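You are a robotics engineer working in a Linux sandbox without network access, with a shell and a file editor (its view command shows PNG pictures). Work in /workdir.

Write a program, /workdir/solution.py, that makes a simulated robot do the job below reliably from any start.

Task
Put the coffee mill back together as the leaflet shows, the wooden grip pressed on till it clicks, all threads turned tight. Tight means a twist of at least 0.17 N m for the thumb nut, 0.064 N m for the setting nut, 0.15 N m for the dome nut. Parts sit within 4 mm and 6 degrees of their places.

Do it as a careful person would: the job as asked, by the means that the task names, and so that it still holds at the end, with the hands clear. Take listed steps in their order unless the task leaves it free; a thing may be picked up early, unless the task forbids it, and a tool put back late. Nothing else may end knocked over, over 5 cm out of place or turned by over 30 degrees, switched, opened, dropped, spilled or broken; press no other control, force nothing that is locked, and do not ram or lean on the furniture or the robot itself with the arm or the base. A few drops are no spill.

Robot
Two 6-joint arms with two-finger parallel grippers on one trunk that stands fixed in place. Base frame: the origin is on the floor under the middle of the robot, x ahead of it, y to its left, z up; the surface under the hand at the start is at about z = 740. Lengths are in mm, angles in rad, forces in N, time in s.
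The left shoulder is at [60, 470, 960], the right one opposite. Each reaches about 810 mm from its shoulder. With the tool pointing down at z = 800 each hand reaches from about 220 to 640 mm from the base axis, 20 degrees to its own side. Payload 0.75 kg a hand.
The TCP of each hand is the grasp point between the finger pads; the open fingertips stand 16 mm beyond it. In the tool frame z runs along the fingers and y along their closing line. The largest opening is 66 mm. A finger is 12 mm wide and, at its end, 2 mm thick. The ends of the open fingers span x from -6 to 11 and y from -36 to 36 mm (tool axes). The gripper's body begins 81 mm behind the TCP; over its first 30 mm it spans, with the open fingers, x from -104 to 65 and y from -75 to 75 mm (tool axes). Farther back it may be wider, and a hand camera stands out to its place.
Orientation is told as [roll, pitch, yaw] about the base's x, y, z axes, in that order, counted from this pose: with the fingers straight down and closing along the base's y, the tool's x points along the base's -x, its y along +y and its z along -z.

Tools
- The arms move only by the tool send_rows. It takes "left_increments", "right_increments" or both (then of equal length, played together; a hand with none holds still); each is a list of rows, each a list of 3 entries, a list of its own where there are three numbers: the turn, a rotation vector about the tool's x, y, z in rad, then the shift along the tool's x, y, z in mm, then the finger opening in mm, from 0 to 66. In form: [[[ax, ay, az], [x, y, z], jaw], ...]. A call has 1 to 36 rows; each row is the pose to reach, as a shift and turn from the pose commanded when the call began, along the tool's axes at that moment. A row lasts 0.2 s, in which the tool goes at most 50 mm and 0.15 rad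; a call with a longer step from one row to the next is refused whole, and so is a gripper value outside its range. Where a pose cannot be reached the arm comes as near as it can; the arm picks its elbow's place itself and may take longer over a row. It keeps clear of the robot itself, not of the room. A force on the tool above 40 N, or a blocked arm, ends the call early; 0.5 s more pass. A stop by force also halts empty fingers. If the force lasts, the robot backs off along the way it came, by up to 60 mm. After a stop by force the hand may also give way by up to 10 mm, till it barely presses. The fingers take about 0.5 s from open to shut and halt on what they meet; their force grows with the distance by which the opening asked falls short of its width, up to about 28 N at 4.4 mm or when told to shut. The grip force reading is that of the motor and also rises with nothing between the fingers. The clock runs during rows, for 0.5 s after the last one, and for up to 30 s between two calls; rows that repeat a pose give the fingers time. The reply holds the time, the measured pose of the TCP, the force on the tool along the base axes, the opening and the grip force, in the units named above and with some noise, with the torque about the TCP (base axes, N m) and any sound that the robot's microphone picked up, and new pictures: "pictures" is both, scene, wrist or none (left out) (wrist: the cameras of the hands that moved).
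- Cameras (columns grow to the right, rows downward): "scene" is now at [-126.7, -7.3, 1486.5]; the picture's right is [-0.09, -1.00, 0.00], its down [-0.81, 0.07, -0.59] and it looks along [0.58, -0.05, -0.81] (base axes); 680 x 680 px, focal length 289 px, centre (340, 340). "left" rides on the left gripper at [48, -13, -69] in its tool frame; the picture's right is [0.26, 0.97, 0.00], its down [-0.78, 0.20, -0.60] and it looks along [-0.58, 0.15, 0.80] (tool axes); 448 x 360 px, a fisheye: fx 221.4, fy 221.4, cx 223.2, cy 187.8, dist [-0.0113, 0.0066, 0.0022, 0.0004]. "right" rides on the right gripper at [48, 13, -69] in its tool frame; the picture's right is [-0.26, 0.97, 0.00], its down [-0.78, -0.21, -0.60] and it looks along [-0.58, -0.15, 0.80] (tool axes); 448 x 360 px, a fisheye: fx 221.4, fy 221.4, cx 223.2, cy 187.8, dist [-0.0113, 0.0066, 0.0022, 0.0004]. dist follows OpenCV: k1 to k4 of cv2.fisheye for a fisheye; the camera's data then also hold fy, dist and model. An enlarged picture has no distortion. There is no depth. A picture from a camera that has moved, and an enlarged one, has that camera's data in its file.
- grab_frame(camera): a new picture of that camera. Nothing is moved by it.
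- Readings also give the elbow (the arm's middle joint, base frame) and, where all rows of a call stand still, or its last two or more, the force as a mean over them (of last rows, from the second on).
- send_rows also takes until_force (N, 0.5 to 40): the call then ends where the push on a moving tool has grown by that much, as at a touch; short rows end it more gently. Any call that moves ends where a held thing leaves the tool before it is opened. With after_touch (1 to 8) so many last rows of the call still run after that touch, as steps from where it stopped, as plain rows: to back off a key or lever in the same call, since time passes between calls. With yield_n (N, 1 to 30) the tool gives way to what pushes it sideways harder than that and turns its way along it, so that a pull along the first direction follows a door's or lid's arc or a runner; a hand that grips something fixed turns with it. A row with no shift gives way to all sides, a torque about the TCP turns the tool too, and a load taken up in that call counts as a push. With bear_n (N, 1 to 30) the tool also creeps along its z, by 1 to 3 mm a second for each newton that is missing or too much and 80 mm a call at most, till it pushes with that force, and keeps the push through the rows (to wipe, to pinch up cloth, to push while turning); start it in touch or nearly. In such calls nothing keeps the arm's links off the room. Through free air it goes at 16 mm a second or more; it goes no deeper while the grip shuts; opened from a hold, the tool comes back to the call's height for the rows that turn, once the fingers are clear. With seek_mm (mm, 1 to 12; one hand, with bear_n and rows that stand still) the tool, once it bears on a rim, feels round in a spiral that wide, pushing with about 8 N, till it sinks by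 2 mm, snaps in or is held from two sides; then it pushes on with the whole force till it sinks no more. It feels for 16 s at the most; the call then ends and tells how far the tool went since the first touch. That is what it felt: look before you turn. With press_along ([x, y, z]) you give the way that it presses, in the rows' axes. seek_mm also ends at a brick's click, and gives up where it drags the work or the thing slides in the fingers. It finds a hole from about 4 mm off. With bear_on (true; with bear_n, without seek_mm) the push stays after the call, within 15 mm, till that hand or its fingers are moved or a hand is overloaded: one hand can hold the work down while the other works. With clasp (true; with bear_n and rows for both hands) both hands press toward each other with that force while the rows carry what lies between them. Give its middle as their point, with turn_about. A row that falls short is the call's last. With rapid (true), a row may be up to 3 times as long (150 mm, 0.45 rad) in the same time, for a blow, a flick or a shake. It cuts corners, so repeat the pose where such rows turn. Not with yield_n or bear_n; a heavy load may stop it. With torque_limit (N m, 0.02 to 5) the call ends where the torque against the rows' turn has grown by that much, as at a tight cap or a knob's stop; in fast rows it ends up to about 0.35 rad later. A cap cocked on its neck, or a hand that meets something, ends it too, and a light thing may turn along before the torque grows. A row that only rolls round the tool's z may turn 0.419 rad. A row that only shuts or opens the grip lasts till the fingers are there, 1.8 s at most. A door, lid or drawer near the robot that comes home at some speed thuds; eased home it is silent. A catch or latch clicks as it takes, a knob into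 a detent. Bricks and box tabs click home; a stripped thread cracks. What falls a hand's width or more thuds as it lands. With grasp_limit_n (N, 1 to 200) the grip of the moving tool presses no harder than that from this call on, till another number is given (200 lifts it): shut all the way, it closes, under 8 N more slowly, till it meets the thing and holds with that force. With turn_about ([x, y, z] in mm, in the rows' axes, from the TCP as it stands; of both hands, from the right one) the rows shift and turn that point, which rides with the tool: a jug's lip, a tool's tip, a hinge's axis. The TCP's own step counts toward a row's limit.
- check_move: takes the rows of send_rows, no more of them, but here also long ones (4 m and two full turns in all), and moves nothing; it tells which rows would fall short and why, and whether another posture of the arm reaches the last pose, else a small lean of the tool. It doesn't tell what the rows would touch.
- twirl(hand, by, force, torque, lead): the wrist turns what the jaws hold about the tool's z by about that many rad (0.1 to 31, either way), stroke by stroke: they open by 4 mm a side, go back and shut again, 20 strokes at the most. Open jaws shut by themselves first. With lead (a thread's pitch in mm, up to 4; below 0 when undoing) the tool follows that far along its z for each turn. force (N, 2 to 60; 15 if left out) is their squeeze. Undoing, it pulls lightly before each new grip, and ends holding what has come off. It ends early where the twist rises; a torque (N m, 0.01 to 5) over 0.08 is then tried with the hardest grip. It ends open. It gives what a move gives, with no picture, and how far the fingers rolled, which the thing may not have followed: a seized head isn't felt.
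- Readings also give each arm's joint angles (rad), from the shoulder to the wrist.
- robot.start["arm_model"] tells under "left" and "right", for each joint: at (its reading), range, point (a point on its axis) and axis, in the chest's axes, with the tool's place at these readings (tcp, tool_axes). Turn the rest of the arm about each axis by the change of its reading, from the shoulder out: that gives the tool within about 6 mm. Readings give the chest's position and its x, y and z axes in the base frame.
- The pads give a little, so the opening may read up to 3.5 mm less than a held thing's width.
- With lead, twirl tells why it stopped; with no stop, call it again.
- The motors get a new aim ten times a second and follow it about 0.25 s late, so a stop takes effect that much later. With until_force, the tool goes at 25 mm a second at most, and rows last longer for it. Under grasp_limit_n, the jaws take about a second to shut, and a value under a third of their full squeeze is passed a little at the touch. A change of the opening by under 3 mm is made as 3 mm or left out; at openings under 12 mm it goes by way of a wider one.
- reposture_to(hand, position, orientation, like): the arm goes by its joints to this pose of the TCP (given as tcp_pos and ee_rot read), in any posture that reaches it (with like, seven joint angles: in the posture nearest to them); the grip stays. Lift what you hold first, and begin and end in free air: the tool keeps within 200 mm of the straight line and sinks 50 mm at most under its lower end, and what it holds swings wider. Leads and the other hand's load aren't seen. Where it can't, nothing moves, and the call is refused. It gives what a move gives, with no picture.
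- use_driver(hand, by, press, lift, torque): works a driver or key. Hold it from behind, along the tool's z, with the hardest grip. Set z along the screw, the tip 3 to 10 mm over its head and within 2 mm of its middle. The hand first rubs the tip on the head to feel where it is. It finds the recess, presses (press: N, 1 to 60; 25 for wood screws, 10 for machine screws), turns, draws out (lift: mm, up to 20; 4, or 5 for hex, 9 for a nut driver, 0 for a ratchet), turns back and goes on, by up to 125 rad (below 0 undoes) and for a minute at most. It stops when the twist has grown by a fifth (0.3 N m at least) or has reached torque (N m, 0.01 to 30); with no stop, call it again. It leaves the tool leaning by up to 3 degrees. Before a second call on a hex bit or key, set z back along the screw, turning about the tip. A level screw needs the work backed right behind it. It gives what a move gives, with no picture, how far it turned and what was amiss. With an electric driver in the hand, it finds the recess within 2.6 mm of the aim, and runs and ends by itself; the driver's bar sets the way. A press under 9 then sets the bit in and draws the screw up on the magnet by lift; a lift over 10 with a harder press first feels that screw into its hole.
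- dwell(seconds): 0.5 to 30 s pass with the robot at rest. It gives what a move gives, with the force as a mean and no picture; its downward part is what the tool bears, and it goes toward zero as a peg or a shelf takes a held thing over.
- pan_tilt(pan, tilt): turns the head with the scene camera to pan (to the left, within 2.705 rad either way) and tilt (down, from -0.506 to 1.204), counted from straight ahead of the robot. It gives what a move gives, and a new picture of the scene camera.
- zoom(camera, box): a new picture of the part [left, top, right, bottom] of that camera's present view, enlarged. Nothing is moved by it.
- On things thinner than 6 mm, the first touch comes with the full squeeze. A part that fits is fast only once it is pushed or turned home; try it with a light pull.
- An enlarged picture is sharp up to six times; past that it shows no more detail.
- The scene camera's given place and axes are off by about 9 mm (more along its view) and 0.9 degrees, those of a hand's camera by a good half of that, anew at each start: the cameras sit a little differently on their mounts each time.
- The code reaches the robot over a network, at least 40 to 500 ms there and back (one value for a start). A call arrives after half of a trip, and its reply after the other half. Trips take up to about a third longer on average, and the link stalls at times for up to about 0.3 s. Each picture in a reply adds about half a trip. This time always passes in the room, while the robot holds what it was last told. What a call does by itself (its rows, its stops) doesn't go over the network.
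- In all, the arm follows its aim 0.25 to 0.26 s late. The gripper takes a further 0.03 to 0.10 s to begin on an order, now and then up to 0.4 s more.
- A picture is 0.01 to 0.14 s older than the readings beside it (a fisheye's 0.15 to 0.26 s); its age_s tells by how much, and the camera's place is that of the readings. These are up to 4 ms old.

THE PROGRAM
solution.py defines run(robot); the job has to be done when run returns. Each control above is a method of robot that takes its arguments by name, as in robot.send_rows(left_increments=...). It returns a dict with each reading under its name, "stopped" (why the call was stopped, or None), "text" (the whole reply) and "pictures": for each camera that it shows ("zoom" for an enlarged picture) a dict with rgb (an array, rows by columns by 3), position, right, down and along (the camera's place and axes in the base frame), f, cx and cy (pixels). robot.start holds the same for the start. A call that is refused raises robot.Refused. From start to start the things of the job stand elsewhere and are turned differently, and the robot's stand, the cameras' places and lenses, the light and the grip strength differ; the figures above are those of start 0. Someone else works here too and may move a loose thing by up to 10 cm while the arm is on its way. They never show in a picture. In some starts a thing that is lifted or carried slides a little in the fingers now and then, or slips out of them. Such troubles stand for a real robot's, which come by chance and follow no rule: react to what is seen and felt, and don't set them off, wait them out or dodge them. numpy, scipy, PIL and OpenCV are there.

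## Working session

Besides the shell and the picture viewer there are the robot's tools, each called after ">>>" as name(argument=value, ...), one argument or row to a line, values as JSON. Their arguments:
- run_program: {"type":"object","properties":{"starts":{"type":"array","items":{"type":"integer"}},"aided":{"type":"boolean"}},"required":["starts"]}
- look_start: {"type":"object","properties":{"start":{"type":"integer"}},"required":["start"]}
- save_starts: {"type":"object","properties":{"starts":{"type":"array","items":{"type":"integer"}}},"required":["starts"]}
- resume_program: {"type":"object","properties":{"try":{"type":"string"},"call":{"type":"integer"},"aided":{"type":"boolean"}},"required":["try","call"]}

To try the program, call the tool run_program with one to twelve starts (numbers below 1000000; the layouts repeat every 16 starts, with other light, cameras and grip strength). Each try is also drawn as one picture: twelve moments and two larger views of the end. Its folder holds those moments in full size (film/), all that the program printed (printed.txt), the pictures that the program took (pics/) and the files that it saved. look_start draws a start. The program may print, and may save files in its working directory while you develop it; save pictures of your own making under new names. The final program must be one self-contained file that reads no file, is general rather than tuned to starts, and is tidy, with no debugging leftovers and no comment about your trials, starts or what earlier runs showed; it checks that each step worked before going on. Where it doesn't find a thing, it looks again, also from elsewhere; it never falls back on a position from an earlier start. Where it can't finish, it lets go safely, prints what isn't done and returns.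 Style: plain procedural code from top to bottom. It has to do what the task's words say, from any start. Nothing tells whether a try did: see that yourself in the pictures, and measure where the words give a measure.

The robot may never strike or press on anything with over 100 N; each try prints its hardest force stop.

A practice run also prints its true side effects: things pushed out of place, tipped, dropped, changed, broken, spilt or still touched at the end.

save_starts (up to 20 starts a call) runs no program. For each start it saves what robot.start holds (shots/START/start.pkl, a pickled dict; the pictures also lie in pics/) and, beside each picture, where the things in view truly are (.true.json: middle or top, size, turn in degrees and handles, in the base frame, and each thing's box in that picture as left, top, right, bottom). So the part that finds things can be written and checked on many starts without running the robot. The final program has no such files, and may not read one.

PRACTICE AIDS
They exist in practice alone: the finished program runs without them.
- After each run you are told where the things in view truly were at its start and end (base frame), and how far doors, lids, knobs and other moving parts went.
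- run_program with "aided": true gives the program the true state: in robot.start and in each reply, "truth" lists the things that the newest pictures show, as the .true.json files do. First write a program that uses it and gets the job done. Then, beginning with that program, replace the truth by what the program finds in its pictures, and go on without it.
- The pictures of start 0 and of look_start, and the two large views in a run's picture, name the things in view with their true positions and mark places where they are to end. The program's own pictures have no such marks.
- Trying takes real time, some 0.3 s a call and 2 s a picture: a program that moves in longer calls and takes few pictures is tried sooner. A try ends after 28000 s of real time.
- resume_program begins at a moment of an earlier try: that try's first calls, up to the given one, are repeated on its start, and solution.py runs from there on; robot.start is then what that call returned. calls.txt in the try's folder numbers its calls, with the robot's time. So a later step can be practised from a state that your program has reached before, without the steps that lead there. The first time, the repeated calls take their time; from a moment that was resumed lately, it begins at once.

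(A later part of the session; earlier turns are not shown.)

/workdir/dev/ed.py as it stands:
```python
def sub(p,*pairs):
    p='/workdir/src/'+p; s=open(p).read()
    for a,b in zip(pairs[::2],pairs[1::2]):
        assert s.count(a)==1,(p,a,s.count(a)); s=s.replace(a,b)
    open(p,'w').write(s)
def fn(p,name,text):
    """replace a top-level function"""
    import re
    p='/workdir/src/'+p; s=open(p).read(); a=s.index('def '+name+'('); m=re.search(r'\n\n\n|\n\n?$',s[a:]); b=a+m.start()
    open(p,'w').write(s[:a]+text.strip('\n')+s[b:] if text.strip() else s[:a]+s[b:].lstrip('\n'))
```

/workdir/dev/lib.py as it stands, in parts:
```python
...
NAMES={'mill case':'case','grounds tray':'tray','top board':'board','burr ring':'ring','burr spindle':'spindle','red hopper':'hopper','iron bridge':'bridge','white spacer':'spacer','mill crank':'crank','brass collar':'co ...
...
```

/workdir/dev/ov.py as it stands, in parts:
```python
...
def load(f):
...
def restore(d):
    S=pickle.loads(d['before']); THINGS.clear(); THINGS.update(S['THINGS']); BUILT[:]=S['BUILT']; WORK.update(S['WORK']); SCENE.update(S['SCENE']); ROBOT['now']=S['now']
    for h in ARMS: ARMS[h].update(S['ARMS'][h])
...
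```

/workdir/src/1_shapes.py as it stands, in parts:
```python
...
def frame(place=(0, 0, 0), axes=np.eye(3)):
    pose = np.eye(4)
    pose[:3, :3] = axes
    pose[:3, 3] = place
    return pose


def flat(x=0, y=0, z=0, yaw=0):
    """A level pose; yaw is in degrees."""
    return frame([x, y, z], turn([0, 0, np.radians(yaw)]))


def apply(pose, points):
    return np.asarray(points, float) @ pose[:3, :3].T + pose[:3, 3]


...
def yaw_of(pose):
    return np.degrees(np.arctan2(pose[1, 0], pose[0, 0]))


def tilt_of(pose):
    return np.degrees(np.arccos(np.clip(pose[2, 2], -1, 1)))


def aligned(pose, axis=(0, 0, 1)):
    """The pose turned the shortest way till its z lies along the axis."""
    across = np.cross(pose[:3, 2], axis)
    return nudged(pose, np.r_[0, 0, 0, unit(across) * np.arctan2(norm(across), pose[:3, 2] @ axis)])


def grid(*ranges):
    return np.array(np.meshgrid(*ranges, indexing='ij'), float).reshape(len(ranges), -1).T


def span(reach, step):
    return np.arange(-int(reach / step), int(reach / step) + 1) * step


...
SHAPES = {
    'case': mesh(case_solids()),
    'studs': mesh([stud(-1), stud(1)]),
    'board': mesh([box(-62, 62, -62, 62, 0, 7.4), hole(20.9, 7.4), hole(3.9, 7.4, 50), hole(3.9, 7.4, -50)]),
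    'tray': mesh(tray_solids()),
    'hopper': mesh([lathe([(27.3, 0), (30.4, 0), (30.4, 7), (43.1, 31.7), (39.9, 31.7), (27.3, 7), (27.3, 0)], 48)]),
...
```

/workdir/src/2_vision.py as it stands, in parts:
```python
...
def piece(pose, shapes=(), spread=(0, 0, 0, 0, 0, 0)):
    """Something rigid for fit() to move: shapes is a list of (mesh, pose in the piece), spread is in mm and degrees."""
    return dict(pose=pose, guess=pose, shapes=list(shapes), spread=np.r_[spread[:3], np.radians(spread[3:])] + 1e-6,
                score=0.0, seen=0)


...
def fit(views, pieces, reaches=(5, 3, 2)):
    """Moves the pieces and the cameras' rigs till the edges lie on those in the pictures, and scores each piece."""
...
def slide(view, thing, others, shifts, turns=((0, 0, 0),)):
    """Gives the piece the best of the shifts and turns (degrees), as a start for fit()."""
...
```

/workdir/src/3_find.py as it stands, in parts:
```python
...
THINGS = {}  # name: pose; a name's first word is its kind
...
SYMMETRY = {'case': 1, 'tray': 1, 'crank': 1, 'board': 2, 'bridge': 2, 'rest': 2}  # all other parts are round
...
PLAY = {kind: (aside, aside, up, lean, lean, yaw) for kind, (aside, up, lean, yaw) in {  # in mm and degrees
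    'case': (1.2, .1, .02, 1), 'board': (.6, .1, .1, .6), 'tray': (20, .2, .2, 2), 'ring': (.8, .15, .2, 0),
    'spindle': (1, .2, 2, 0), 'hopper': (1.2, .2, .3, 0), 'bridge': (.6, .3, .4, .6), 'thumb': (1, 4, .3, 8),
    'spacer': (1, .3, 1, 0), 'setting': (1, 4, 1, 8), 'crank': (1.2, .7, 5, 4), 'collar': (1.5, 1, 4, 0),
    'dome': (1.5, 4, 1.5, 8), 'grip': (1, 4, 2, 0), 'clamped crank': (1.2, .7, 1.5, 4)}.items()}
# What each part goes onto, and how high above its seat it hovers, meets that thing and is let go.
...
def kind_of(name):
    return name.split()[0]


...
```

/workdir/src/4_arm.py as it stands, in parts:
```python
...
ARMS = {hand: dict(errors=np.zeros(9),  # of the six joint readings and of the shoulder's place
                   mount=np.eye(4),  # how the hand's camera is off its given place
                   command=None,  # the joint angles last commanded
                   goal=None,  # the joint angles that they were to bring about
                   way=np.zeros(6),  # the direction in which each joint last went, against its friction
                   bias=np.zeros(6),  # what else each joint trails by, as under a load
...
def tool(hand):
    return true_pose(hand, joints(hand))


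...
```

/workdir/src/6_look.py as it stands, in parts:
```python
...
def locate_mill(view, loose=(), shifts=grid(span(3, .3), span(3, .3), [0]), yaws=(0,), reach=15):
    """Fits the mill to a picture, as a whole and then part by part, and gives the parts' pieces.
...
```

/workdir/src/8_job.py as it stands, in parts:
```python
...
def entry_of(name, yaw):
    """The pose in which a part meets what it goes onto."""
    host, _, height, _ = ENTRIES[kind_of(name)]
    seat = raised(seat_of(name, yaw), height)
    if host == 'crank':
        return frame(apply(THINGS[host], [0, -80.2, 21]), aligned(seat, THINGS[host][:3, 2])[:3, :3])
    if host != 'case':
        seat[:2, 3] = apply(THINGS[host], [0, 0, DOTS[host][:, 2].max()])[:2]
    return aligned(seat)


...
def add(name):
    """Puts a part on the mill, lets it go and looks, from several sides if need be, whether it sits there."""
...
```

View /tmp/a.png

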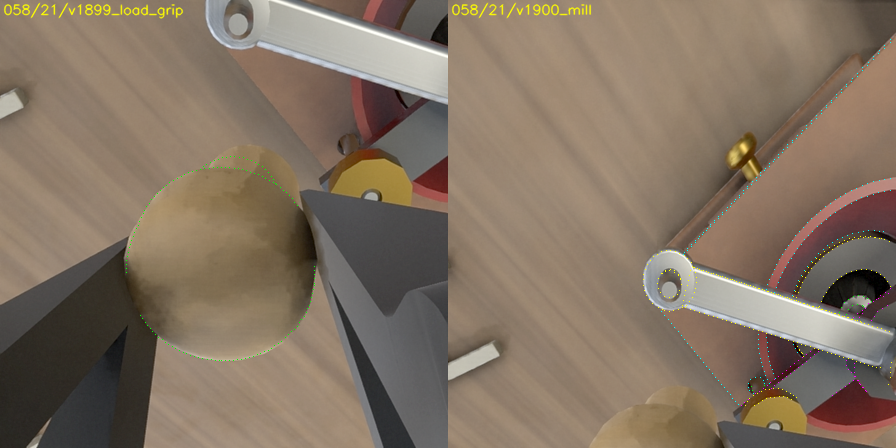

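```bash
cd /workdir && cat src/2_vision.py | sed -n 95,208p; cat > dev/t_pin.py <<'EOF'
import sys; A=sys.argv[1:]; sys.argv[1:]=[]
exec(open('/workdir/dev/ov.py').read().split("if __name__")[0])
rows=[]
for run in sorted(glob.glob('/workdir/runs/05[78]_*')):
    F=sorted(glob.glob(run+'/v*load_grip.pkl'))
    if not F: continue
    n=int(F[0].split('/v')[-1][:4]); f=f'{run}/v{n+1:04d}_mill.pkl'
    if not os.path.exists(f): continue
    v,P,d=load(f); T={NAMES.get(t['name']):t for t in d['truth']}
    if 'crank' not in T or 'grip' not in T: continue
    c=T['crank']; V=SHAPES['crank']['corners']; C=flat(*c['centre'],c['yaw']+90)@frame(-(V.min(0)+V.max(0))/2); pin=apply(C,[0,-80.2,21])
    out=[]
    for lean in (1.5,.3,.05):
        restore(d); PLAY['crank']=(1.2,1.2,.7,lean,lean,4); h='right' if ARMS['right']['held'] else 'left'
        V=SHAPES['grip']['corners']; eg=apply(tool(h)@inv(ARMS[h]['grip']),(V.min(0)+V.max(0))/2)-T['grip']['centre']
        r=locate_mill(v,['crank']); e=apply(THINGS['crank'],[0,-80.2,21])-pin-eg
        out.append(np.r_[e,tilt_of(THINGS['crank']),r['crank']['score']*10])
    print(run[-11:],T['grip']['tilt'],*[np.round(o,1) for o in out],(inv(flat(yaw=yaw_of(THINGS['crank'])))@P[11]['pose'])[:2,2].round(2))
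    if T['grip']['tilt']<2: rows.append(out)
print(np.mean(rows,0),np.std(rows,0),sep='\n')
EOF
python3 dev/t_pin.py
```

```text
    distances = steps[1:-1] + .25 * (before - after) / np.minimum(before - 2 * here + after, -1e-9)
    best = np.argsort(-weights, axis=1)[:, :3]
    weights = np.take_along_axis(weights, best, 1)
    return np.take_along_axis(distances, best, 1) * (weights > .12), weights * (weights > .12)


def fit(views, pieces, reaches=(5, 3, 2)):
    """Moves the pieces and the cameras' rigs till the edges lie on those in the pictures, and scores each piece."""
    movers = list({id(thing): thing for thing in [*pieces, *(view['rig'] for view in views)]}.values())
    columns = {id(thing): np.arange(6 * i, 6 * i + 6) for i, thing in enumerate(movers)}
    stiffness = np.concatenate([thing['spread'] for thing in movers]) ** -2.0
    for reach in reaches:
        blocks = []
        for view in views:
            camera, shown = eye(view), view.get('shows', pieces)
            for thing, (points, ways) in zip(shown, outline(view, shown)):
                if len(points):
                    at, normals, world = pixel(view, points), edge_normals(view, points, ways), apply(camera, points)
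                    slope = np.stack([((pixel(view, points + .01 * axis) - at) * normals).sum(1) / .01
                                      for axis in camera[:3, :3]], 1)
                    slopes = np.hstack([slope, np.cross(world - thing['pose'][:3, 3], slope),
                                        -slope, -np.cross(world - view['rig']['pose'][:3, 3], slope)])
                    where = np.tile(np.r_[columns[id(thing)], columns[id(view['rig'])]], (len(points), 1))
                    found = nearby_edges(view, at, normals, reach * max(1, (view['f'] / 400) ** .5))
                    blocks.append((slopes, where, *found))
        if not blocks:
            return
        slopes, where, distances, weights = map(np.vstack, zip(*blocks))
        jacobian = sparse.csr_matrix((slopes.ravel(), where.ravel(), 12 * np.arange(len(slopes) + 1)),
                                     (len(slopes), len(stiffness)))
        strayed = np.concatenate([change_to(thing['pose'], thing['guess']) for thing in movers])
        step = np.zeros(len(stiffness))
        for blur in np.geomspace(max(reach / 2, .7), max(reach / 6, .5), 6):
            belief = weights * np.exp(-.5 * ((distances - (jacobian @ step)[:, None]) / blur) ** 2)
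            belief *= .25 / blur ** 2 / (belief.sum(1, keepdims=True) + .15)
            normal = (jacobian.T @ jacobian.multiply(belief.sum(1)[:, None])).toarray() + np.diag(stiffness)
            step = np.linalg.solve(normal, jacobian.T @ (belief * distances).sum(1) - stiffness * strayed)
        met = ((np.abs(distances - (jacobian @ step)[:, None]) < 1) & (weights > 0)).any(1)
        for thing in movers:
            own = (where[:, ::6] == columns[id(thing)][0]).any(1)
            thing['pose'] = nudged(thing['pose'], step[columns[id(thing)]])
            thing['seen'], thing['score'] = own.sum(), met[own].sum() / (own.sum() + 5)


def edge_maps(view, blur):
    """How much each pixel looks like an edge of each of eight directions, compared with its surroundings."""
    if view.get('blur') != blur:
        xx, xy, yy = ((view[a] * view[b]).sum(2) for a, b in (('dx', 'dx'), ('dx', 'dy'), ('dy', 'dy')))
        maps = []
        for angle in np.arange(8) * np.pi / 8:
            c, s = float(np.cos(angle)), float(np.sin(angle))
            share = np.square((xx * c * c + 2 * xy * c * s + yy * s * s) / (xx + yy + 1e-9))
            fine = cv2.GaussianBlur(share * share * (xx + yy) / (xx + yy + .04 ** 2), (0, 0), blur)
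            maps.append(np.pad((fine - cv2.blur(fine, (21, 21)))[1:-1, 1:-1], 1))
        view['maps'], view['blur'] = np.stack(maps), blur
    return view['maps']


def agreement(view, points, ways, shifts, turns=None, blur=1.5):
    """How well the edges match the picture after each shift (and turn); the poorer ones are given up early."""
    scores, alive = np.zeros(len(shifts)), np.arange(len(shifts))
    if len(points) < 8:
        return scores
    order = np.resize(np.random.default_rng(0).permutation(len(points)), 300)
    normals = edge_normals(view, points, ways)
    direction = np.round(np.arctan2(normals[:, 1], normals[:, 0]) * 8 / np.pi).astype(int) % 8
    for some in np.split(order, [16, 70]):
        moved = points[some] if turns is None else points[some] @ turns[alive]
        at = np.clip(pixel(view, moved + shifts[alive, None]) + .5, 0, view['size'] - 1).astype(int)
        scores[alive] += edge_maps(view, blur)[direction[some], at[..., 1], at[..., 0]].sum(1) / len(order)
        alive = alive[np.argsort(-scores[alive])[:len(alive) // 10 + 30]]
    return scores


def slide(view, thing, others, shifts, turns=((0, 0, 0),)):
    """Gives the piece the best of the shifts and turns (degrees), as a start for fit()."""
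    start, tries = thing['pose'], []
    for angles in np.radians(turns):
        thing['pose'] = nudged(start, np.r_[0, 0, 0, angles])
        scores = agreement(view, *outline(view, [thing, *others], 8)[0], shifts @ eye(view)[:3, :3], blur=2.2)
        tries.append((scores.max(), np.r_[shifts[scores.argmax()], angles]))
    score, change = max(tries, key=lambda entry: entry[0])
    thing['pose'] = nudged(start, change) if score > 0 else start


def swivel(view, pieces):
    """Turns the view's rig about the camera till the pieces roughly match the picture."""
    points, ways = map(np.vstack, zip(*outline(view, pieces, 5)))
    turns = Rotation.from_rotvec(np.radians(grid(span(10, .7), span(10, .7), span(7, 1.75)))).as_matrix()
    best = turns[agreement(view, points, ways, np.zeros((len(turns), 3)), turns).argmax()]
    view['rig']['pose'] = eye(view) @ frame(axes=best) @ inv(view['mount'])
    view.update(maps=None, blur=None)


def silhouette(view, pieces):
    mask = np.zeros(view['rgb'].shape[:2], np.uint8)
    for thing in pieces:
        for shape, offset in thing['shapes']:
            corners = apply(inv(eye(view)) @ thing['pose'] @ offset, shape['corners'])
            if corners[:, 2].min() > 10:
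                for triangle in np.round(pixel(view, corners)).astype(np.int32)[shape['faces']]:
                    cv2.fillConvexPoly(mask, triangle, 1)
    return mask


def tints(view):
    """Each pixel's colour beside the picture's usual one, which is the table's: logs of red/green and blue/green."""
    if 'tints' not in view:
        colour = np.log(cv2.blur(view['rgb'], (3, 3)) + np.float32(8))
        colour = colour[..., ::2] - colour[..., 1:2]
        view['tints'] = colour - np.median(colour[::8, ::8], (0, 1))
    return view['tints']


057_start22 5 [ 0.  -0.8 -0.9  2.5  7.9] [ 0.4 -0.6 -1.1  0.9  7.9] [ 0.6 -0.5 -0.9  0.2  6.4] [-0.07 -0.03]
057_start49 1 [0.6 0.5 3.7 4.5 8. ] [0.2 0.1 1.8 0.5 6.2] [0.2 0.1 1.5 0.3 6.3] [0.09 0.02]
057_start50 7 [10.4  6.7  0.9  1.3  2.3] [10.3  6.9  0.6  0.9  2. ] [10.3  6.9  0.7  0.9  2.2] [ 0.12 -0.02]
057_start51 13 [ 2.8 -1.7 -1.2  0.3  2.5] [ 3.1 -1.9 -0.5  0.4  2.4] [ 3.1 -1.9 -0.4  0.5  2.4] [ 0.04 -0.17]
057_start52 1 [0.4 0.8 0.6 1.6 8.1] [ 0.7  1.1 -0.3  0.3  7.9] [ 0.7  1.1 -0.4  0.1  7.8] [0.03 0.01]
057_start53 1 [0.7 0.8 2.2 5.3 7.8] [ 0.3  0.2 -0.4  0.7  6.4] [ 0.3  0.2 -0.4  0.6  6.3] [0.12 0.01]
057_start56 1 [ 0.9 -0.4  2.8  4.7  6.9] [ 0.4 -0.8 -0.1  0.2  6.3] [ 0.4 -0.8 -0.3  0.4  6.3] [-0.01 -0.05]
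057_start58 1 [1.1 1.  2.5 4.2 8. ] [ 1.4  1.1 -0.2  0.4  6.9] [ 1.4  1.1 -0.5  0.3  6.5] [0.07 0.03]
057_start62 1 [ 0.5 -0.1  1.2  1.5  8. ] [0.8 0.1 0.2 0.4 7.7] [0.9 0.1 0.  0.3 7.6] [0.03 0.01]
/057_start7 9 [ 0.7  2.8 -3.8  2.1  2.8] [-1.3  3.7 -0.3  0.1  5.1] [-1.3  3.6 -0.4  0.   5.1] [ 0.07 -0.11]
058_start16 1 [-0.1  0.6  2.9  4.4  7.5] [-0.1  0.4 -0.5  0.5  6.1] [-0.1  0.4 -0.6  0.6  6.2] [0.07 0.03]
058_start17 1 [0.6 0.3 3.2 4.4 7.4] [0.2 0.3 0.4 0.3 5.8] [0.2 0.3 0.6 0.3 6. ] [0.08 0.01]
058_start20 1 [1.1 1.  1.5 1.7 7.9] [1.  1.1 1.  0.4 7.9] [1.  1.1 0.9 0.1 7.8] [0.03 0.01]
058_start21 9 [-3.3 -1.1 -0.8  5.6  8.3] [-2.3 -0.2  0.7  0.2  6.2] [-2.3 -0.2  0.9  0.2  6. ] [-0.1  -0.01]
058_start25 0 [-0.6 -1.  -4.   6.2  7.7] [-0.2 -0.2  0.1  0.2  5.8] [-0.2 -0.3  0.4  0.1  5.7] [-0.1  -0.05]
058_start43 1 [ 0.2 -0.3  3.5  5.   7.6] [-0.3 -0.5  1.   0.4  6. ] [-0.3 -0.5  0.9  0.2  6. ] [0.09 0.02]
058_start49 1 [-0.2  0.6  3.   3.7  8.2] [-0.2  0.3  0.7  0.2  6.3] [-0.1  0.3  0.4  0.6  6.2] [0.06 0.02]
058_start50 1 [-0.6 -1.3 -1.5  8.2  8.2] [ 0.7 -0.3  1.3  0.3  6.1] [ 0.7 -0.3  1.4  0.2  6.2] [-0.14 -0.02]
058_start60 1 [ 0.1 -0.   2.9  3.7  7. ] [ 0.1 -0.4  0.3  0.2  6.1] [ 0.1 -0.4  0.2  0.3  6. ] [0.06 0.02]
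/058_start7 1 [0.2 0.7 1.4 2.  7.7] [0.5 0.9 0.1 0.5 7.3] [ 0.5  1.  -0.1  0.2  7.5] [0.03 0.01]
[[0.34 0.22 1.73 4.08 7.73]
 [0.37 0.22 0.37 0.38 6.58]
 [0.38 0.23 0.26 0.31 6.55]]
[[0.53 0.68 2.01 1.78 0.39]
 [0.47 0.59 0.64 0.13 0.73]
 [0.47 0.61 0.66 0.17 0.7 ]]
```

```bash
cd /workdir && cat > /tmp/e.py <<'EOF'
exec(open('/workdir/dev/ed.py').read())
sub('8_job.py',"""        return frame(apply(THINGS[host], [0, -80.2, 21]), aligned(seat, THINGS[host][:3, 2])[:3, :3])
    if host != 'case':""","""        seat[:3, 3] = apply(THINGS[host], [0, -80.2, 21])
    elif host != 'case':""")
sub('3_find.py',"'clamped crank': (1.2, .7, 1.5, 4)","'clamped crank': (1.2, .7, .8, 4)")
EOF
python3 /tmp/e.py; cat > dev/t_load.py <<'EOF'
import sys; A=sys.argv[1:]; sys.argv[1:]=[]
exec(open('/workdir/dev/ov.py').read().split("if __name__")[0])
def est(view,hand,wide,ty,step,sy):
    arm, pinch = ARMS[hand], frame([3, 0, 9]); kind=kind_of(arm['held'])
    load = piece(pinch, [(SHAPES[kind], inv(arm['grip'] @ pinch))], (2, .8, 1, *np.add((1, sy, 2), 5 * wide)))
    slide(view, load, [], grid(span(7 + 4 * wide, .5), span(1.5, .5), span(6 + 4 * wide, 1)),
          grid(span(12 * wide, 6), span(ty, step), span(16 * wide * (kind in SYMMETRY), 4)))
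    load['guess'] = frame(load['pose'][:3, 3] * [1, 0, 1])
    fit([view], [load])
    return load['score'],tilt_of(tool(hand)@inv(arm['grip']@pinch@inv(load['pose'])))
for f in sorted(glob.glob('/workdir/runs/05[78]_*/v*load_%s*.pkl'%A[0])):
    v,P,d=load(f); restore(d); h='right' if ARMS['right']['held'] else 'left'; k=kind_of(ARMS[h]['held'])
    c=(tool(h)@inv(ARMS[h]['grip']))[:3,3]; T=min([t for t in d['truth'] if NAMES.get(t['name'])==k],key=lambda t:norm(c-t['centre']),default=None)
    if not T: continue
    R=[est(v,h,0,6,3,3),est(v,h,0,15,3,6),est(v,h,1,21,3,3)]
    if max(abs(r[1]-T['tilt']) for r in R)>2.5 or 'v' in A: print(f[14:-4],T['tilt'],*[f'{s:.2f}:{t:.1f}' for s,t in R],flush=True)
EOF
timeout 550 python3 dev/t_load.py grip v
```

```text
057_start22/v2130_load_grip 5 0.85:6.4 0.84:5.0 0.85:8.2
057_start49/v1997_load_grip 1 0.78:1.5 0.78:1.5 0.78:1.6
057_start50/v2324_load_grip 7 0.69:6.4 0.69:6.4 0.68:6.5
057_start50/v2392_load_grip 77 0.72:74.6 0.72:74.6 0.71:74.7
057_start50/v2426_load_grip 1 0.82:1.4 0.82:1.4 0.84:1.4
057_start51/v2014_load_grip 13 0.82:11.0 0.83:11.0 0.82:11.0
057_start51/v2029_load_grip 11 0.77:9.2 0.77:9.2 0.78:9.2
057_start52/v2450_load_grip 1 0.71:3.3 0.70:3.4 0.76:3.4
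057_start53/v1881_load_grip 1 0.81:1.2 0.81:1.2 0.78:1.2
057_start56/v1863_load_grip 1 0.78:0.6 0.77:0.7 0.81:24.6
057_start58/v2166_load_grip 1 0.82:1.8 0.82:1.8 0.80:1.9
057_start62/v2084_load_grip 1 0.73:3.0 0.73:3.0 0.75:3.1
057_start7/v2391_load_grip 9 0.67:8.8 0.67:8.8 0.70:8.8
057_start7/v2408_load_grip 3 0.80:3.8 0.80:3.8 0.81:3.8
057_start7/v2430_load_grip 3 0.79:3.3 0.79:3.4 0.79:3.4
057_start7/v2452_load_grip 3 0.78:2.4 0.78:2.4 0.78:2.4
057_start7/v2476_load_grip 6 0.82:4.7 0.82:4.7 0.83:4.7
057_start7/v2577_load_grip 8 0.77:7.6 0.77:7.6 0.75:7.7
057_start7/v2603_load_grip 5 0.80:4.8 0.80:4.8 0.81:4.8
057_start7/v2626_load_grip 11 0.77:10.9 0.77:10.9 0.78:11.0
057_start7/v2653_load_grip 8 0.80:7.2 0.80:7.2 0.80:7.3
057_start7/v2680_load_grip 6 0.79:5.8 0.79:5.8 0.79:5.8
057_start7/v2747_load_grip 3 0.74:4.3 0.74:4.3 0.74:4.3
057_start7/v2770_load_grip 6 0.78:4.7 0.78:4.7 0.78:4.7
058_start16/v2078_load_grip 1 0.81:0.2 0.81:0.2 0.83:0.2
058_start17/v1886_load_grip 1 0.79:0.9 0.79:0.9 0.81:0.9
058_start20/v1805_load_grip 1 0.76:2.2 0.76:2.2 0.74:2.2
058_start21/v1899_load_grip 9 0.70:3.6 0.67:10.0 0.68:12.5
058_start21/v1922_load_grip 7 0.68:6.0 0.69:5.9 0.68:25.7
058_start21/v1942_load_grip 13 0.66:4.2 0.69:4.0 0.67:8.9
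058_start21/v1965_load_grip 10 0.71:5.5 0.63:7.6 0.68:13.0
058_start21/v1986_load_grip 10 0.67:7.1 0.72:12.3 0.74:12.4
058_start21/v2005_load_grip 12 0.69:7.5 0.71:11.5 0.73:11.3
058_start21/v2027_load_grip 13 0.69:4.1 0.71:10.9 0.73:11.4
058_start21/v2046_load_grip 14 0.72:4.1 0.67:13.1 0.64:13.1
058_start21/v2064_load_grip 16 0.75:4.1 0.74:4.1 0.76:14.7
058_start21/v2085_load_grip 18 0.75:4.0 0.76:4.0 0.86:18.2
058_start21/v2143_load_grip 2 0.83:1.1 0.76:12.3 0.76:13.2
058_start25/v1762_load_grip 0 0.72:1.2 0.72:1.2 0.73:1.3
058_start43/v1792_load_grip 1 0.81:0.4 0.78:0.4 0.82:0.4
058_start49/v2036_load_grip 1 0.78:0.3 0.79:0.3 0.78:0.3
058_start50/v2178_load_grip 1 0.73:0.5 0.73:0.5 0.79:21.5
058_start60/v1931_load_grip 1 0.69:0.8 0.68:0.8 0.75:0.9
058_start7/v2008_load_grip 1 0.77:3.0 0.76:3.0 0.77:3.0
```

```bash
cd /workdir && timeout 570 python3 dev/t_load.py '[!g]'
```

```text
057_start43/v0370_load_bridge 1 0.89:1.7 0.90:1.7 0.90:3.8
057_start43/v1437_load_spacer 0 0.32:1.4 0.30:1.3 0.59:4.5
057_start43/v1527_load_spacer 4 0.64:6.9 0.66:7.1 0.43:19.6
057_start43/v1621_load_spacer 4 0.73:1.1 0.71:1.1 0.73:1.1
057_start43/v1691_load_spacer 3 0.77:0.2 0.76:0.2 0.77:0.2
057_start43/v1755_load_setting 0 0.41:5.3 0.41:5.5 0.37:7.9
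057_start43/v1789_load_setting 1 0.42:4.1 0.32:12.2 0.43:6.2
057_start43/v1836_load_setting 1 0.25:0.9 0.32:13.1 0.39:8.4
057_start43/v1871_load_setting 0 0.29:0.7 0.33:13.9 0.37:8.5
057_start43/v1910_load_setting 0 0.41:4.2 0.34:10.5 0.41:7.3
057_start43/v1948_load_setting 1 0.41:4.4 0.39:4.5 0.35:7.8
057_start49/v0148_load_board 0 0.30:1.3 0.32:1.4 0.34:18.8
057_start49/v0424_load_bridge 0 0.87:0.5 0.87:0.5 0.89:4.3
057_start52/v0117_load_board 2 0.75:2.7 0.81:2.7 0.42:18.0
057_start56/v0371_load_bridge 0 0.92:0.9 0.92:0.9 0.93:3.9
057_start58/v0241_load_tray 0 0.70:0.5 0.70:0.5 0.61:5.5
057_start60/v0144_load_board 2 0.84:1.6 0.85:1.6 0.76:7.0
057_start62/v0114_load_board 1 0.93:1.1 0.93:1.1 0.71:9.5
057_start7/v0577_load_bridge 0 0.85:0.7 0.85:0.7 0.84:7.5
```

```bash
cd /workdir && awk '/step 7 /{f=1} /step 9 /{f=0} f' runs/058_start7/log.txt | cut -c1-170 | head -80
```

```text
[355 670s] ======== step 7 hopper cpu 19
[357 677s] locate right True 0.87/385 moved [-0.4  1.7 -0.2] hopper [ 676.6 -218.7  739.8] y-0 ERR[ 4.6  3.3 -0.4] dy-0.0 t0.0/0
[366 691s] glide True -1.2 at0 [-2.3 -0.2 -0.3] end [-2.3 -0.2 -0.3  1.9]
[370 696s] take right hopper [ 636.2 -227.2  771.5] az105/t-0 miss [-0.3 -0.3 -0.6  0.   0.2 -0.1] w 2.1
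[371 699s] vantage [0. 0. 0.] [245.2 -32.7 971.4] az152/t-0
[373 707s] load 0.90/183 [ 0.9 -0.9  0.5 -0.2 -0.6 -0.5] hopper [266.6   4.2 937.9] y48 ERR[4.6 2.3 1.8] dy-0.0 t0.4/1
[374 707s] mill [ 1.7  1.   0.3  0.  -0.6 -0.2] cas 0.77/34 boa 0.69/116 tra 0.00/0 rin 0.96/236 spi 0.82/106
[374 707s]    . case [268.8   4.4 742.6] y92 ERR[6.  2.4 2.6] dy0.2 t0.7/0
[374 707s]    . spindle [266.2   3.4 812.6] y47 ERR[4.6 0.6 2. ] dy0.0 t2.0/0
[390 732s] glide False 2.5 
     x [-0.9 -1.3 -0.6 -0.8 -0.8 -0.8 -0.6 -0.5 -0.7 -0.6  0.1  0.1  0.3  0.4] 
     y [ 0.4  0.8  0.4 -0.2 -0.3 -0.9 -0.3 -0.1  0.1  0.6  1.5  1.4  2.   2.4] 
     z [10.   8.6  7.5  6.3  5.2  2.1  1.   1.   0.1 -0.3 -0.7 -0.8 -0.6 -0.6] 
     F [0.9 1.6 1.6 1.2 0.9 0.8 1.5 0.6 0.9 1.2 2.2 4.1 5.5 6. ]
[392 740s] vantage [0. 0. 0.] [244.3 -32.4 971.7] az152/t-0
[394 741s] load 0.91/185 [ 0.6 -0.1 -0.3 -0.1 -0.4 -0.3] hopper [266.3   3.1 938.6] y48 ERR[4.4 2.2 2.4] dy0.0 t0.5/1
[395 741s] mill [ 0.1 -0.3  0.3 -0.1  0.  -0.1] cas 0.81/37 boa 0.66/114 tra 0.00/0 rin 0.96/236 spi 0.81/108
[395 741s]    . case [269.    4.1 742.9] y92 ERR[6.1 2.3 2.9] dy0.1 t0.7/0
[395 741s]    . spindle [266.5   3.6 812.9] y47 ERR[4.8 0.4 2.3] dy-0.0 t2.3/0
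[410 766s] glide False 2.5 
     x [-1.4 -1.5 -0.9 -0.9 -0.9 -0.8 -0.5 -0.6 -0.6 -0.2  0.1  0.3  0.5] 
     y [-1.8 -2.1 -1.9 -1.6 -1.3 -1.4 -0.9 -0.7  0.2  0.6  1.3  1.8  2.1] 
     z [ 7.2  6.6  5.7  5.1  3.1  2.8  1.9  0.3 -0.4 -0.7 -0.6 -0.4 -0.3] 
     F [-0.1  0.7  1.9  0.9  0.8  0.2  1.5  1.4  2.2  3.5  4.9  6.5  7.6]
[412 774s] vantage [0. 0. 0.] [244.1 -31.7 971.7] az151/t-1
[414 776s] load 0.92/181 [ 0.2  0.1 -0.4 -0.1 -0.3 -0.2] hopper [267.2   3.9 938.2] y48 ERR[4.3 2.  3. ] dy-0.0 t0.4/1
[415 776s] mill [ 0.2  0.1  0.5 -0.2  0.   0.1] cas 0.87/34 boa 0.77/108 tra 0.00/0 rin 0.96/239 spi 0.78/109
[415 776s]    . case [269.2   4.2 743.4] y92 ERR[6.4 2.6 3.4] dy0.2 t0.7/0
[415 776s]    . spindle [266.7   4.1 813.4] y47 ERR[5.  1.2 2.8] dy-0.0 t2.0/0
[432 803s] glide False 2.5 
     x [-0.  -0.8  1.  -0.3 -0.8  0.3  1.5  1.2  0.1 -0.3  0.3  0.6  0.7  0.8] 
     y [-0.3  0.5 -0.3  0.1  0.6  0.   0.2  0.1 -0.1  0.7  1.   1.2  1.3  1.6] 
     z [ 8.8  7.3  6.5  4.9  3.9  1.9  1.5  0.8 -0.7 -0.8 -0.6 -0.6 -0.5 -0.4] 
     F [1.2 2.  1.6 0.2 0.5 1.2 1.5 1.9 2.  3.6 3.9 5.5 6.4 8.2]
[434 810s] vantage [0. 0. 0.] [244.5 -30.7 971.9] az151/t-1
[436 812s] load 0.91/181 [-0.2  0.1  0.2 -0.  -0.1 -0.1] hopper [267.3   4.6 939.5] y48 ERR[3.5 2.6 2.3] dy-0.0 t0.4/1
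[437 812s] mill [-0.4  0.8 -0.6  0.3  0.1 -0.3] cas 0.77/34 boa 0.67/108 tra 0.00/0 rin 0.96/237 spi 0.81/109
[437 812s]    . case [268.8   5.  742.7] y92 ERR[6.1 3.1 2.8] dy-0.1 t0.5/0
[437 812s]    . spindle [266.9   5.2 812.7] y47 ERR[5.3 1.1 2.2] dy-0.0 t2.2/0
[451 835s] glide True 2.5 at0 [-0.3  0.5 -0.6] end [-0.8  0.4 -3.5  1.9]
[451 835s] glide True 2.5 at0 [-0.8  0.4 -3.5] end [-0.8  0.4 -3.5  1.9]
[451 835s] let_go [243.4 -29.7 867.8] az152/t-1 w 2.1
[455 842s] mill [-1.2  0.4 -0.3  0.3 -0.1  0.4] cas 0.78/69 boa 0.76/121 tra 0.00/0 rin 0.91/134 spi 0.75/94 hop 0.94/298
[455 842s]    . case [267.6   5.5 742.4] y92 ERR[4.7 3.2 2.4] dy0.2 t0.7/0
[455 842s]    . spindle [265.7   5.4 812.3] y47 ERR[4.1 2.  1.8] dy0.0 t1.5/0
[455 842s]    . hopper [267.2   3.8 835.6] y48 ERR[4.1 2.7 2.5] dy-0.0 t0.6/0
[455 842s] ======== step 8 bridge cpu 22
[457 847s] locate right True 0.90/226 moved [0.3 0.6 0.1] bridge [ 463.9 -193.5  749.9] y9 ERR[ 4.9  1.5 -0.2] dy0.4 t0.0/0
[465 859s] glide True -1.2 at0 [-1.8 -0.8 -1.2] end [-1.8 -0.8 -1.2  2.1]
[468 863s] take right bridge [ 463.3 -192.1  760.7] az100/t-0 miss [ 0.5  0.4  2.2 -0.1  0.1 -0.3] w 17.6
[469 866s] vantage [ 18. -27.   0.] [284.4 -24.3 966.4] az2/t0
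[471 872s] load 0.86/141 [-0.3  0.2 -2.1  0.2  1.2  0.4] bridge [283.1 -23.5 953.7] y-88 ERR[4.1 1.5 1.6] dy0.1 t1.1/1
[472 872s] mill [-1.9 -0.6 -0.4  0.1  1.1 -0.2] cas 0.56/22 boa 0.88/108 tra 0.00/0 rin 0.94/121 spi 0.64/65 hop 0.96/179
[472 872s]    . case [265.7   4.8 741.9] y92 ERR[4.2 2.4 2. ] dy0.1 t0.5/0
[472 872s]    . spindle [265.6   4.1 812. ] y47 ERR[4.7 1.9 1.5] dy0.0 t0.3/0
[472 872s]    . hopper [267.3   3.1 834.9] y48 ERR[4.4 2.  1.8] dy0.0 t0.5/0
[487 894s] glide True 4 at0 [-0.6 -0.6 -0.8] end [ 0.1  0.3 -5.2  0.8]
[498 907s] glide True 25 at0 [ 0.1  0.3 -5.2] end [  0.    0.7 -26.9   0.8]
[508 919s] glide False 55 
     x [-0.7 -0.6 -0.8 -0.6 -0.5 -0.6 -0.4 -0.3 -0.   0.5  0. ] 
     y [ 0.2 -0.  -0.5 -0.  -0.  -0.3  0.4  0.8  1.7  2.3  1.6] 
     z [-26.9 -28.7 -30.3 -33.  -35.4 -37.3 -38.9 -39.3 -39.2 -39.1 -39.2] 
     F [ 0.8  1.1  1.2  0.8  0.   0.8  1.6  7.8  9.2 10.9 11.4]
[521 937s] glide True 55 at0 [ -0.1   1.1 -36.3] end [ -0.4   0.1 -55.6   0.8]
[521 937s] let_go [268.7   4.1 880.3] az3/t1 w 17.6
[525 944s] mill [ 0.5  0.2 -0.1  0.  -0.2  0.2] cas 0.74/37 boa 0.95/166 tra 0.00/0 rin 0.81/86 spi 0.60/48 hop 0.96/254 bri 0.86/263
[525 944s]    . case [266.2   5.  741.8] y92 ERR[3.4 2.6 1.9] dy0.2 t0.4/0
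[525 944s]    . spindle [266.2   4.4 811.9] y47 ERR[4.3 2.  1.4] dy0.0 t0.3/0
[525 944s]    . bridge [266.9   4.3 867. ] y-87 ERR[3.9 2.4 1.9] dy0.8 t0.6/0
```

```bash
cd /workdir && python3 - <<'EOF'
import glob,re
for run in sorted(glob.glob('runs/058*'))+sorted(glob.glob('runs/057*')):
    L=open(run+'/log.txt').read(); i=L.find('step 22')
    if i<0: continue
    out=[]
    for m in re.finditer(r'======== step (\d+)|\. crank \[.*?\] y(\S+) ERR.*? dy(\S+)|\] turn \w+ q6 (\S+)|\] (crank) \S+ \[.*?\] crank \[.*?\] y(\S+) ERR.*? dy(\S+)',L[i-10:]):
        out.append('|'+m[1] if m[1] else f'{m[2]}({float(m[2])-float(m[3]):.0f})' if m[2] else 't' if m[4] else f'R{m[6]}({float(m[6])-float(m[7]):.0f})')
    print(run[5:],re.findall(r'\. case \[.*?\] y(\S+)',L)[-1],re.sub(r'(t )+','t ',' '.join(out)))
EOF
```

```text
058_start16 97 |22 -170(-170) t 121(121) t 68(68) t 66(65) t 59(59) t 49(49) t 49(48) t 46(45) t 44(43) t 37(36) R36(36) t |23 31(30) 29(30) |24 R30(30) |25
058_start17 94 |22 -128(-128) t 167(167) t 116(116) t 33(33) R33(33) t |23 27(27) 26(27) |24 R26(27) |25
058_start20 93 |22 -62(-62) t -156(-157) t 32(31) R32(31) t |23 24(23) 23(22) |24 R23(23) |25
058_start21 89 |22 -129(-129) t 113(114) t 84(85) t 69(69) t 58(58) t 38(39) R37(39) t |23 33(34) 33(34) 35(36) 36(37) 37(38) 38(39) 39(40) 40(41) 41(42) 41(42) 41(42) 39(42) |23 39(42) 41(42) |24 R40(40) |25
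058_start25 96 |22 -75(-74) t -158(-158) t 41(42) R40(42) t |23 37(37) 37(37) |24 R35(37) |25
058_start43 92 |22 -99(-99) t -146(-146) t 45(45) t 31(31) R31(31) t |23 26(26) 25(26) |24 R28(27) |25
058_start49 95 |22 -89(-88) t 151(151) t 90(91) t 39(39) R38(39) t |23 33(33) 32(33) |24 R33(34) |25
058_start50 91 |22 -39(-39) t 170(170) t 34(33) R33(33) t |23 29(28) 28(28) |24 R25(27) |25
058_start60 94 |22 -147(-147) t 161(162) t 129(130) t 54(54) t 32(31) R31(31) t |23 28(28) 27(28) |24 R29(28) |25
058_start7 88 |22 -123(-124) t -159(-160) t 74(74) t 32(32) R32(32) t |23 25(25) 25(25) |24 R25(25) |25
057_start22 94 |22 29(29) R30(29) t |23 26(23) 23(23) |24 R20(21) |25
057_start49 90 |22 -155(-155) t 134(135) t 105(106) t 78(79) t 58(58) t 36(36) R35(36) t |23 29(29) 28(29) 30(30) 30(30) 30(30)
057_start50 86 |22 -53(-53) t 154(153) t 39(38) R39(39) t |23 37(32) 39(32) 33(32) |23 33(32) 33(32) |24 R31(33) |25
057_start51 101 |22 -59(-58) t -173(-172) t 36(37) R36(37) t |23 37(31) 35(31) 33(34) |24 R33(33) |25
057_start52 67 |22 -45(-45) t 165(165) t 33(32) R33(32) t |23 29(28) 28(28) |24 R27(27) |25
057_start53 91 |22 -150(-150) t 180(180) t 118(118) t 38(37) R38(37) t |23 33(33) 33(33) |24 R36(35) |25
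057_start56 88 |22 -128(-128) t -154(-154) t 74(74) t 32(32) R31(32) t |23 26(26) 26(26) |24 R27(26) |25
057_start58 100 |22 -176(-175) t 140(141) t 78(78) t 50(51) t 47(47) t 45(45) t 37(38) |22 37(38) R34(38) t |23 31(31) 30(31) |24 R31(32) |25
057_start62 87 |22 -129(-130) t 120(120) t 71(70) t 54(53) t 52(51) t 36(35) R36(35) t |23 30(29) 29(29) |24 R30(30) |25
057_start7 87 |22 -160(-160) t 148(148) t 134(134) t 79(78) t 36(36) R35(36) t |23 34(29) 30(29) 31(31) 32(32) 34(33) 34(34) 39(38) 41(40) 40(39) 40(39) 40(39) 38(39) |23 38(39) 39(39) 42(42) |24 R40(42) |25
```

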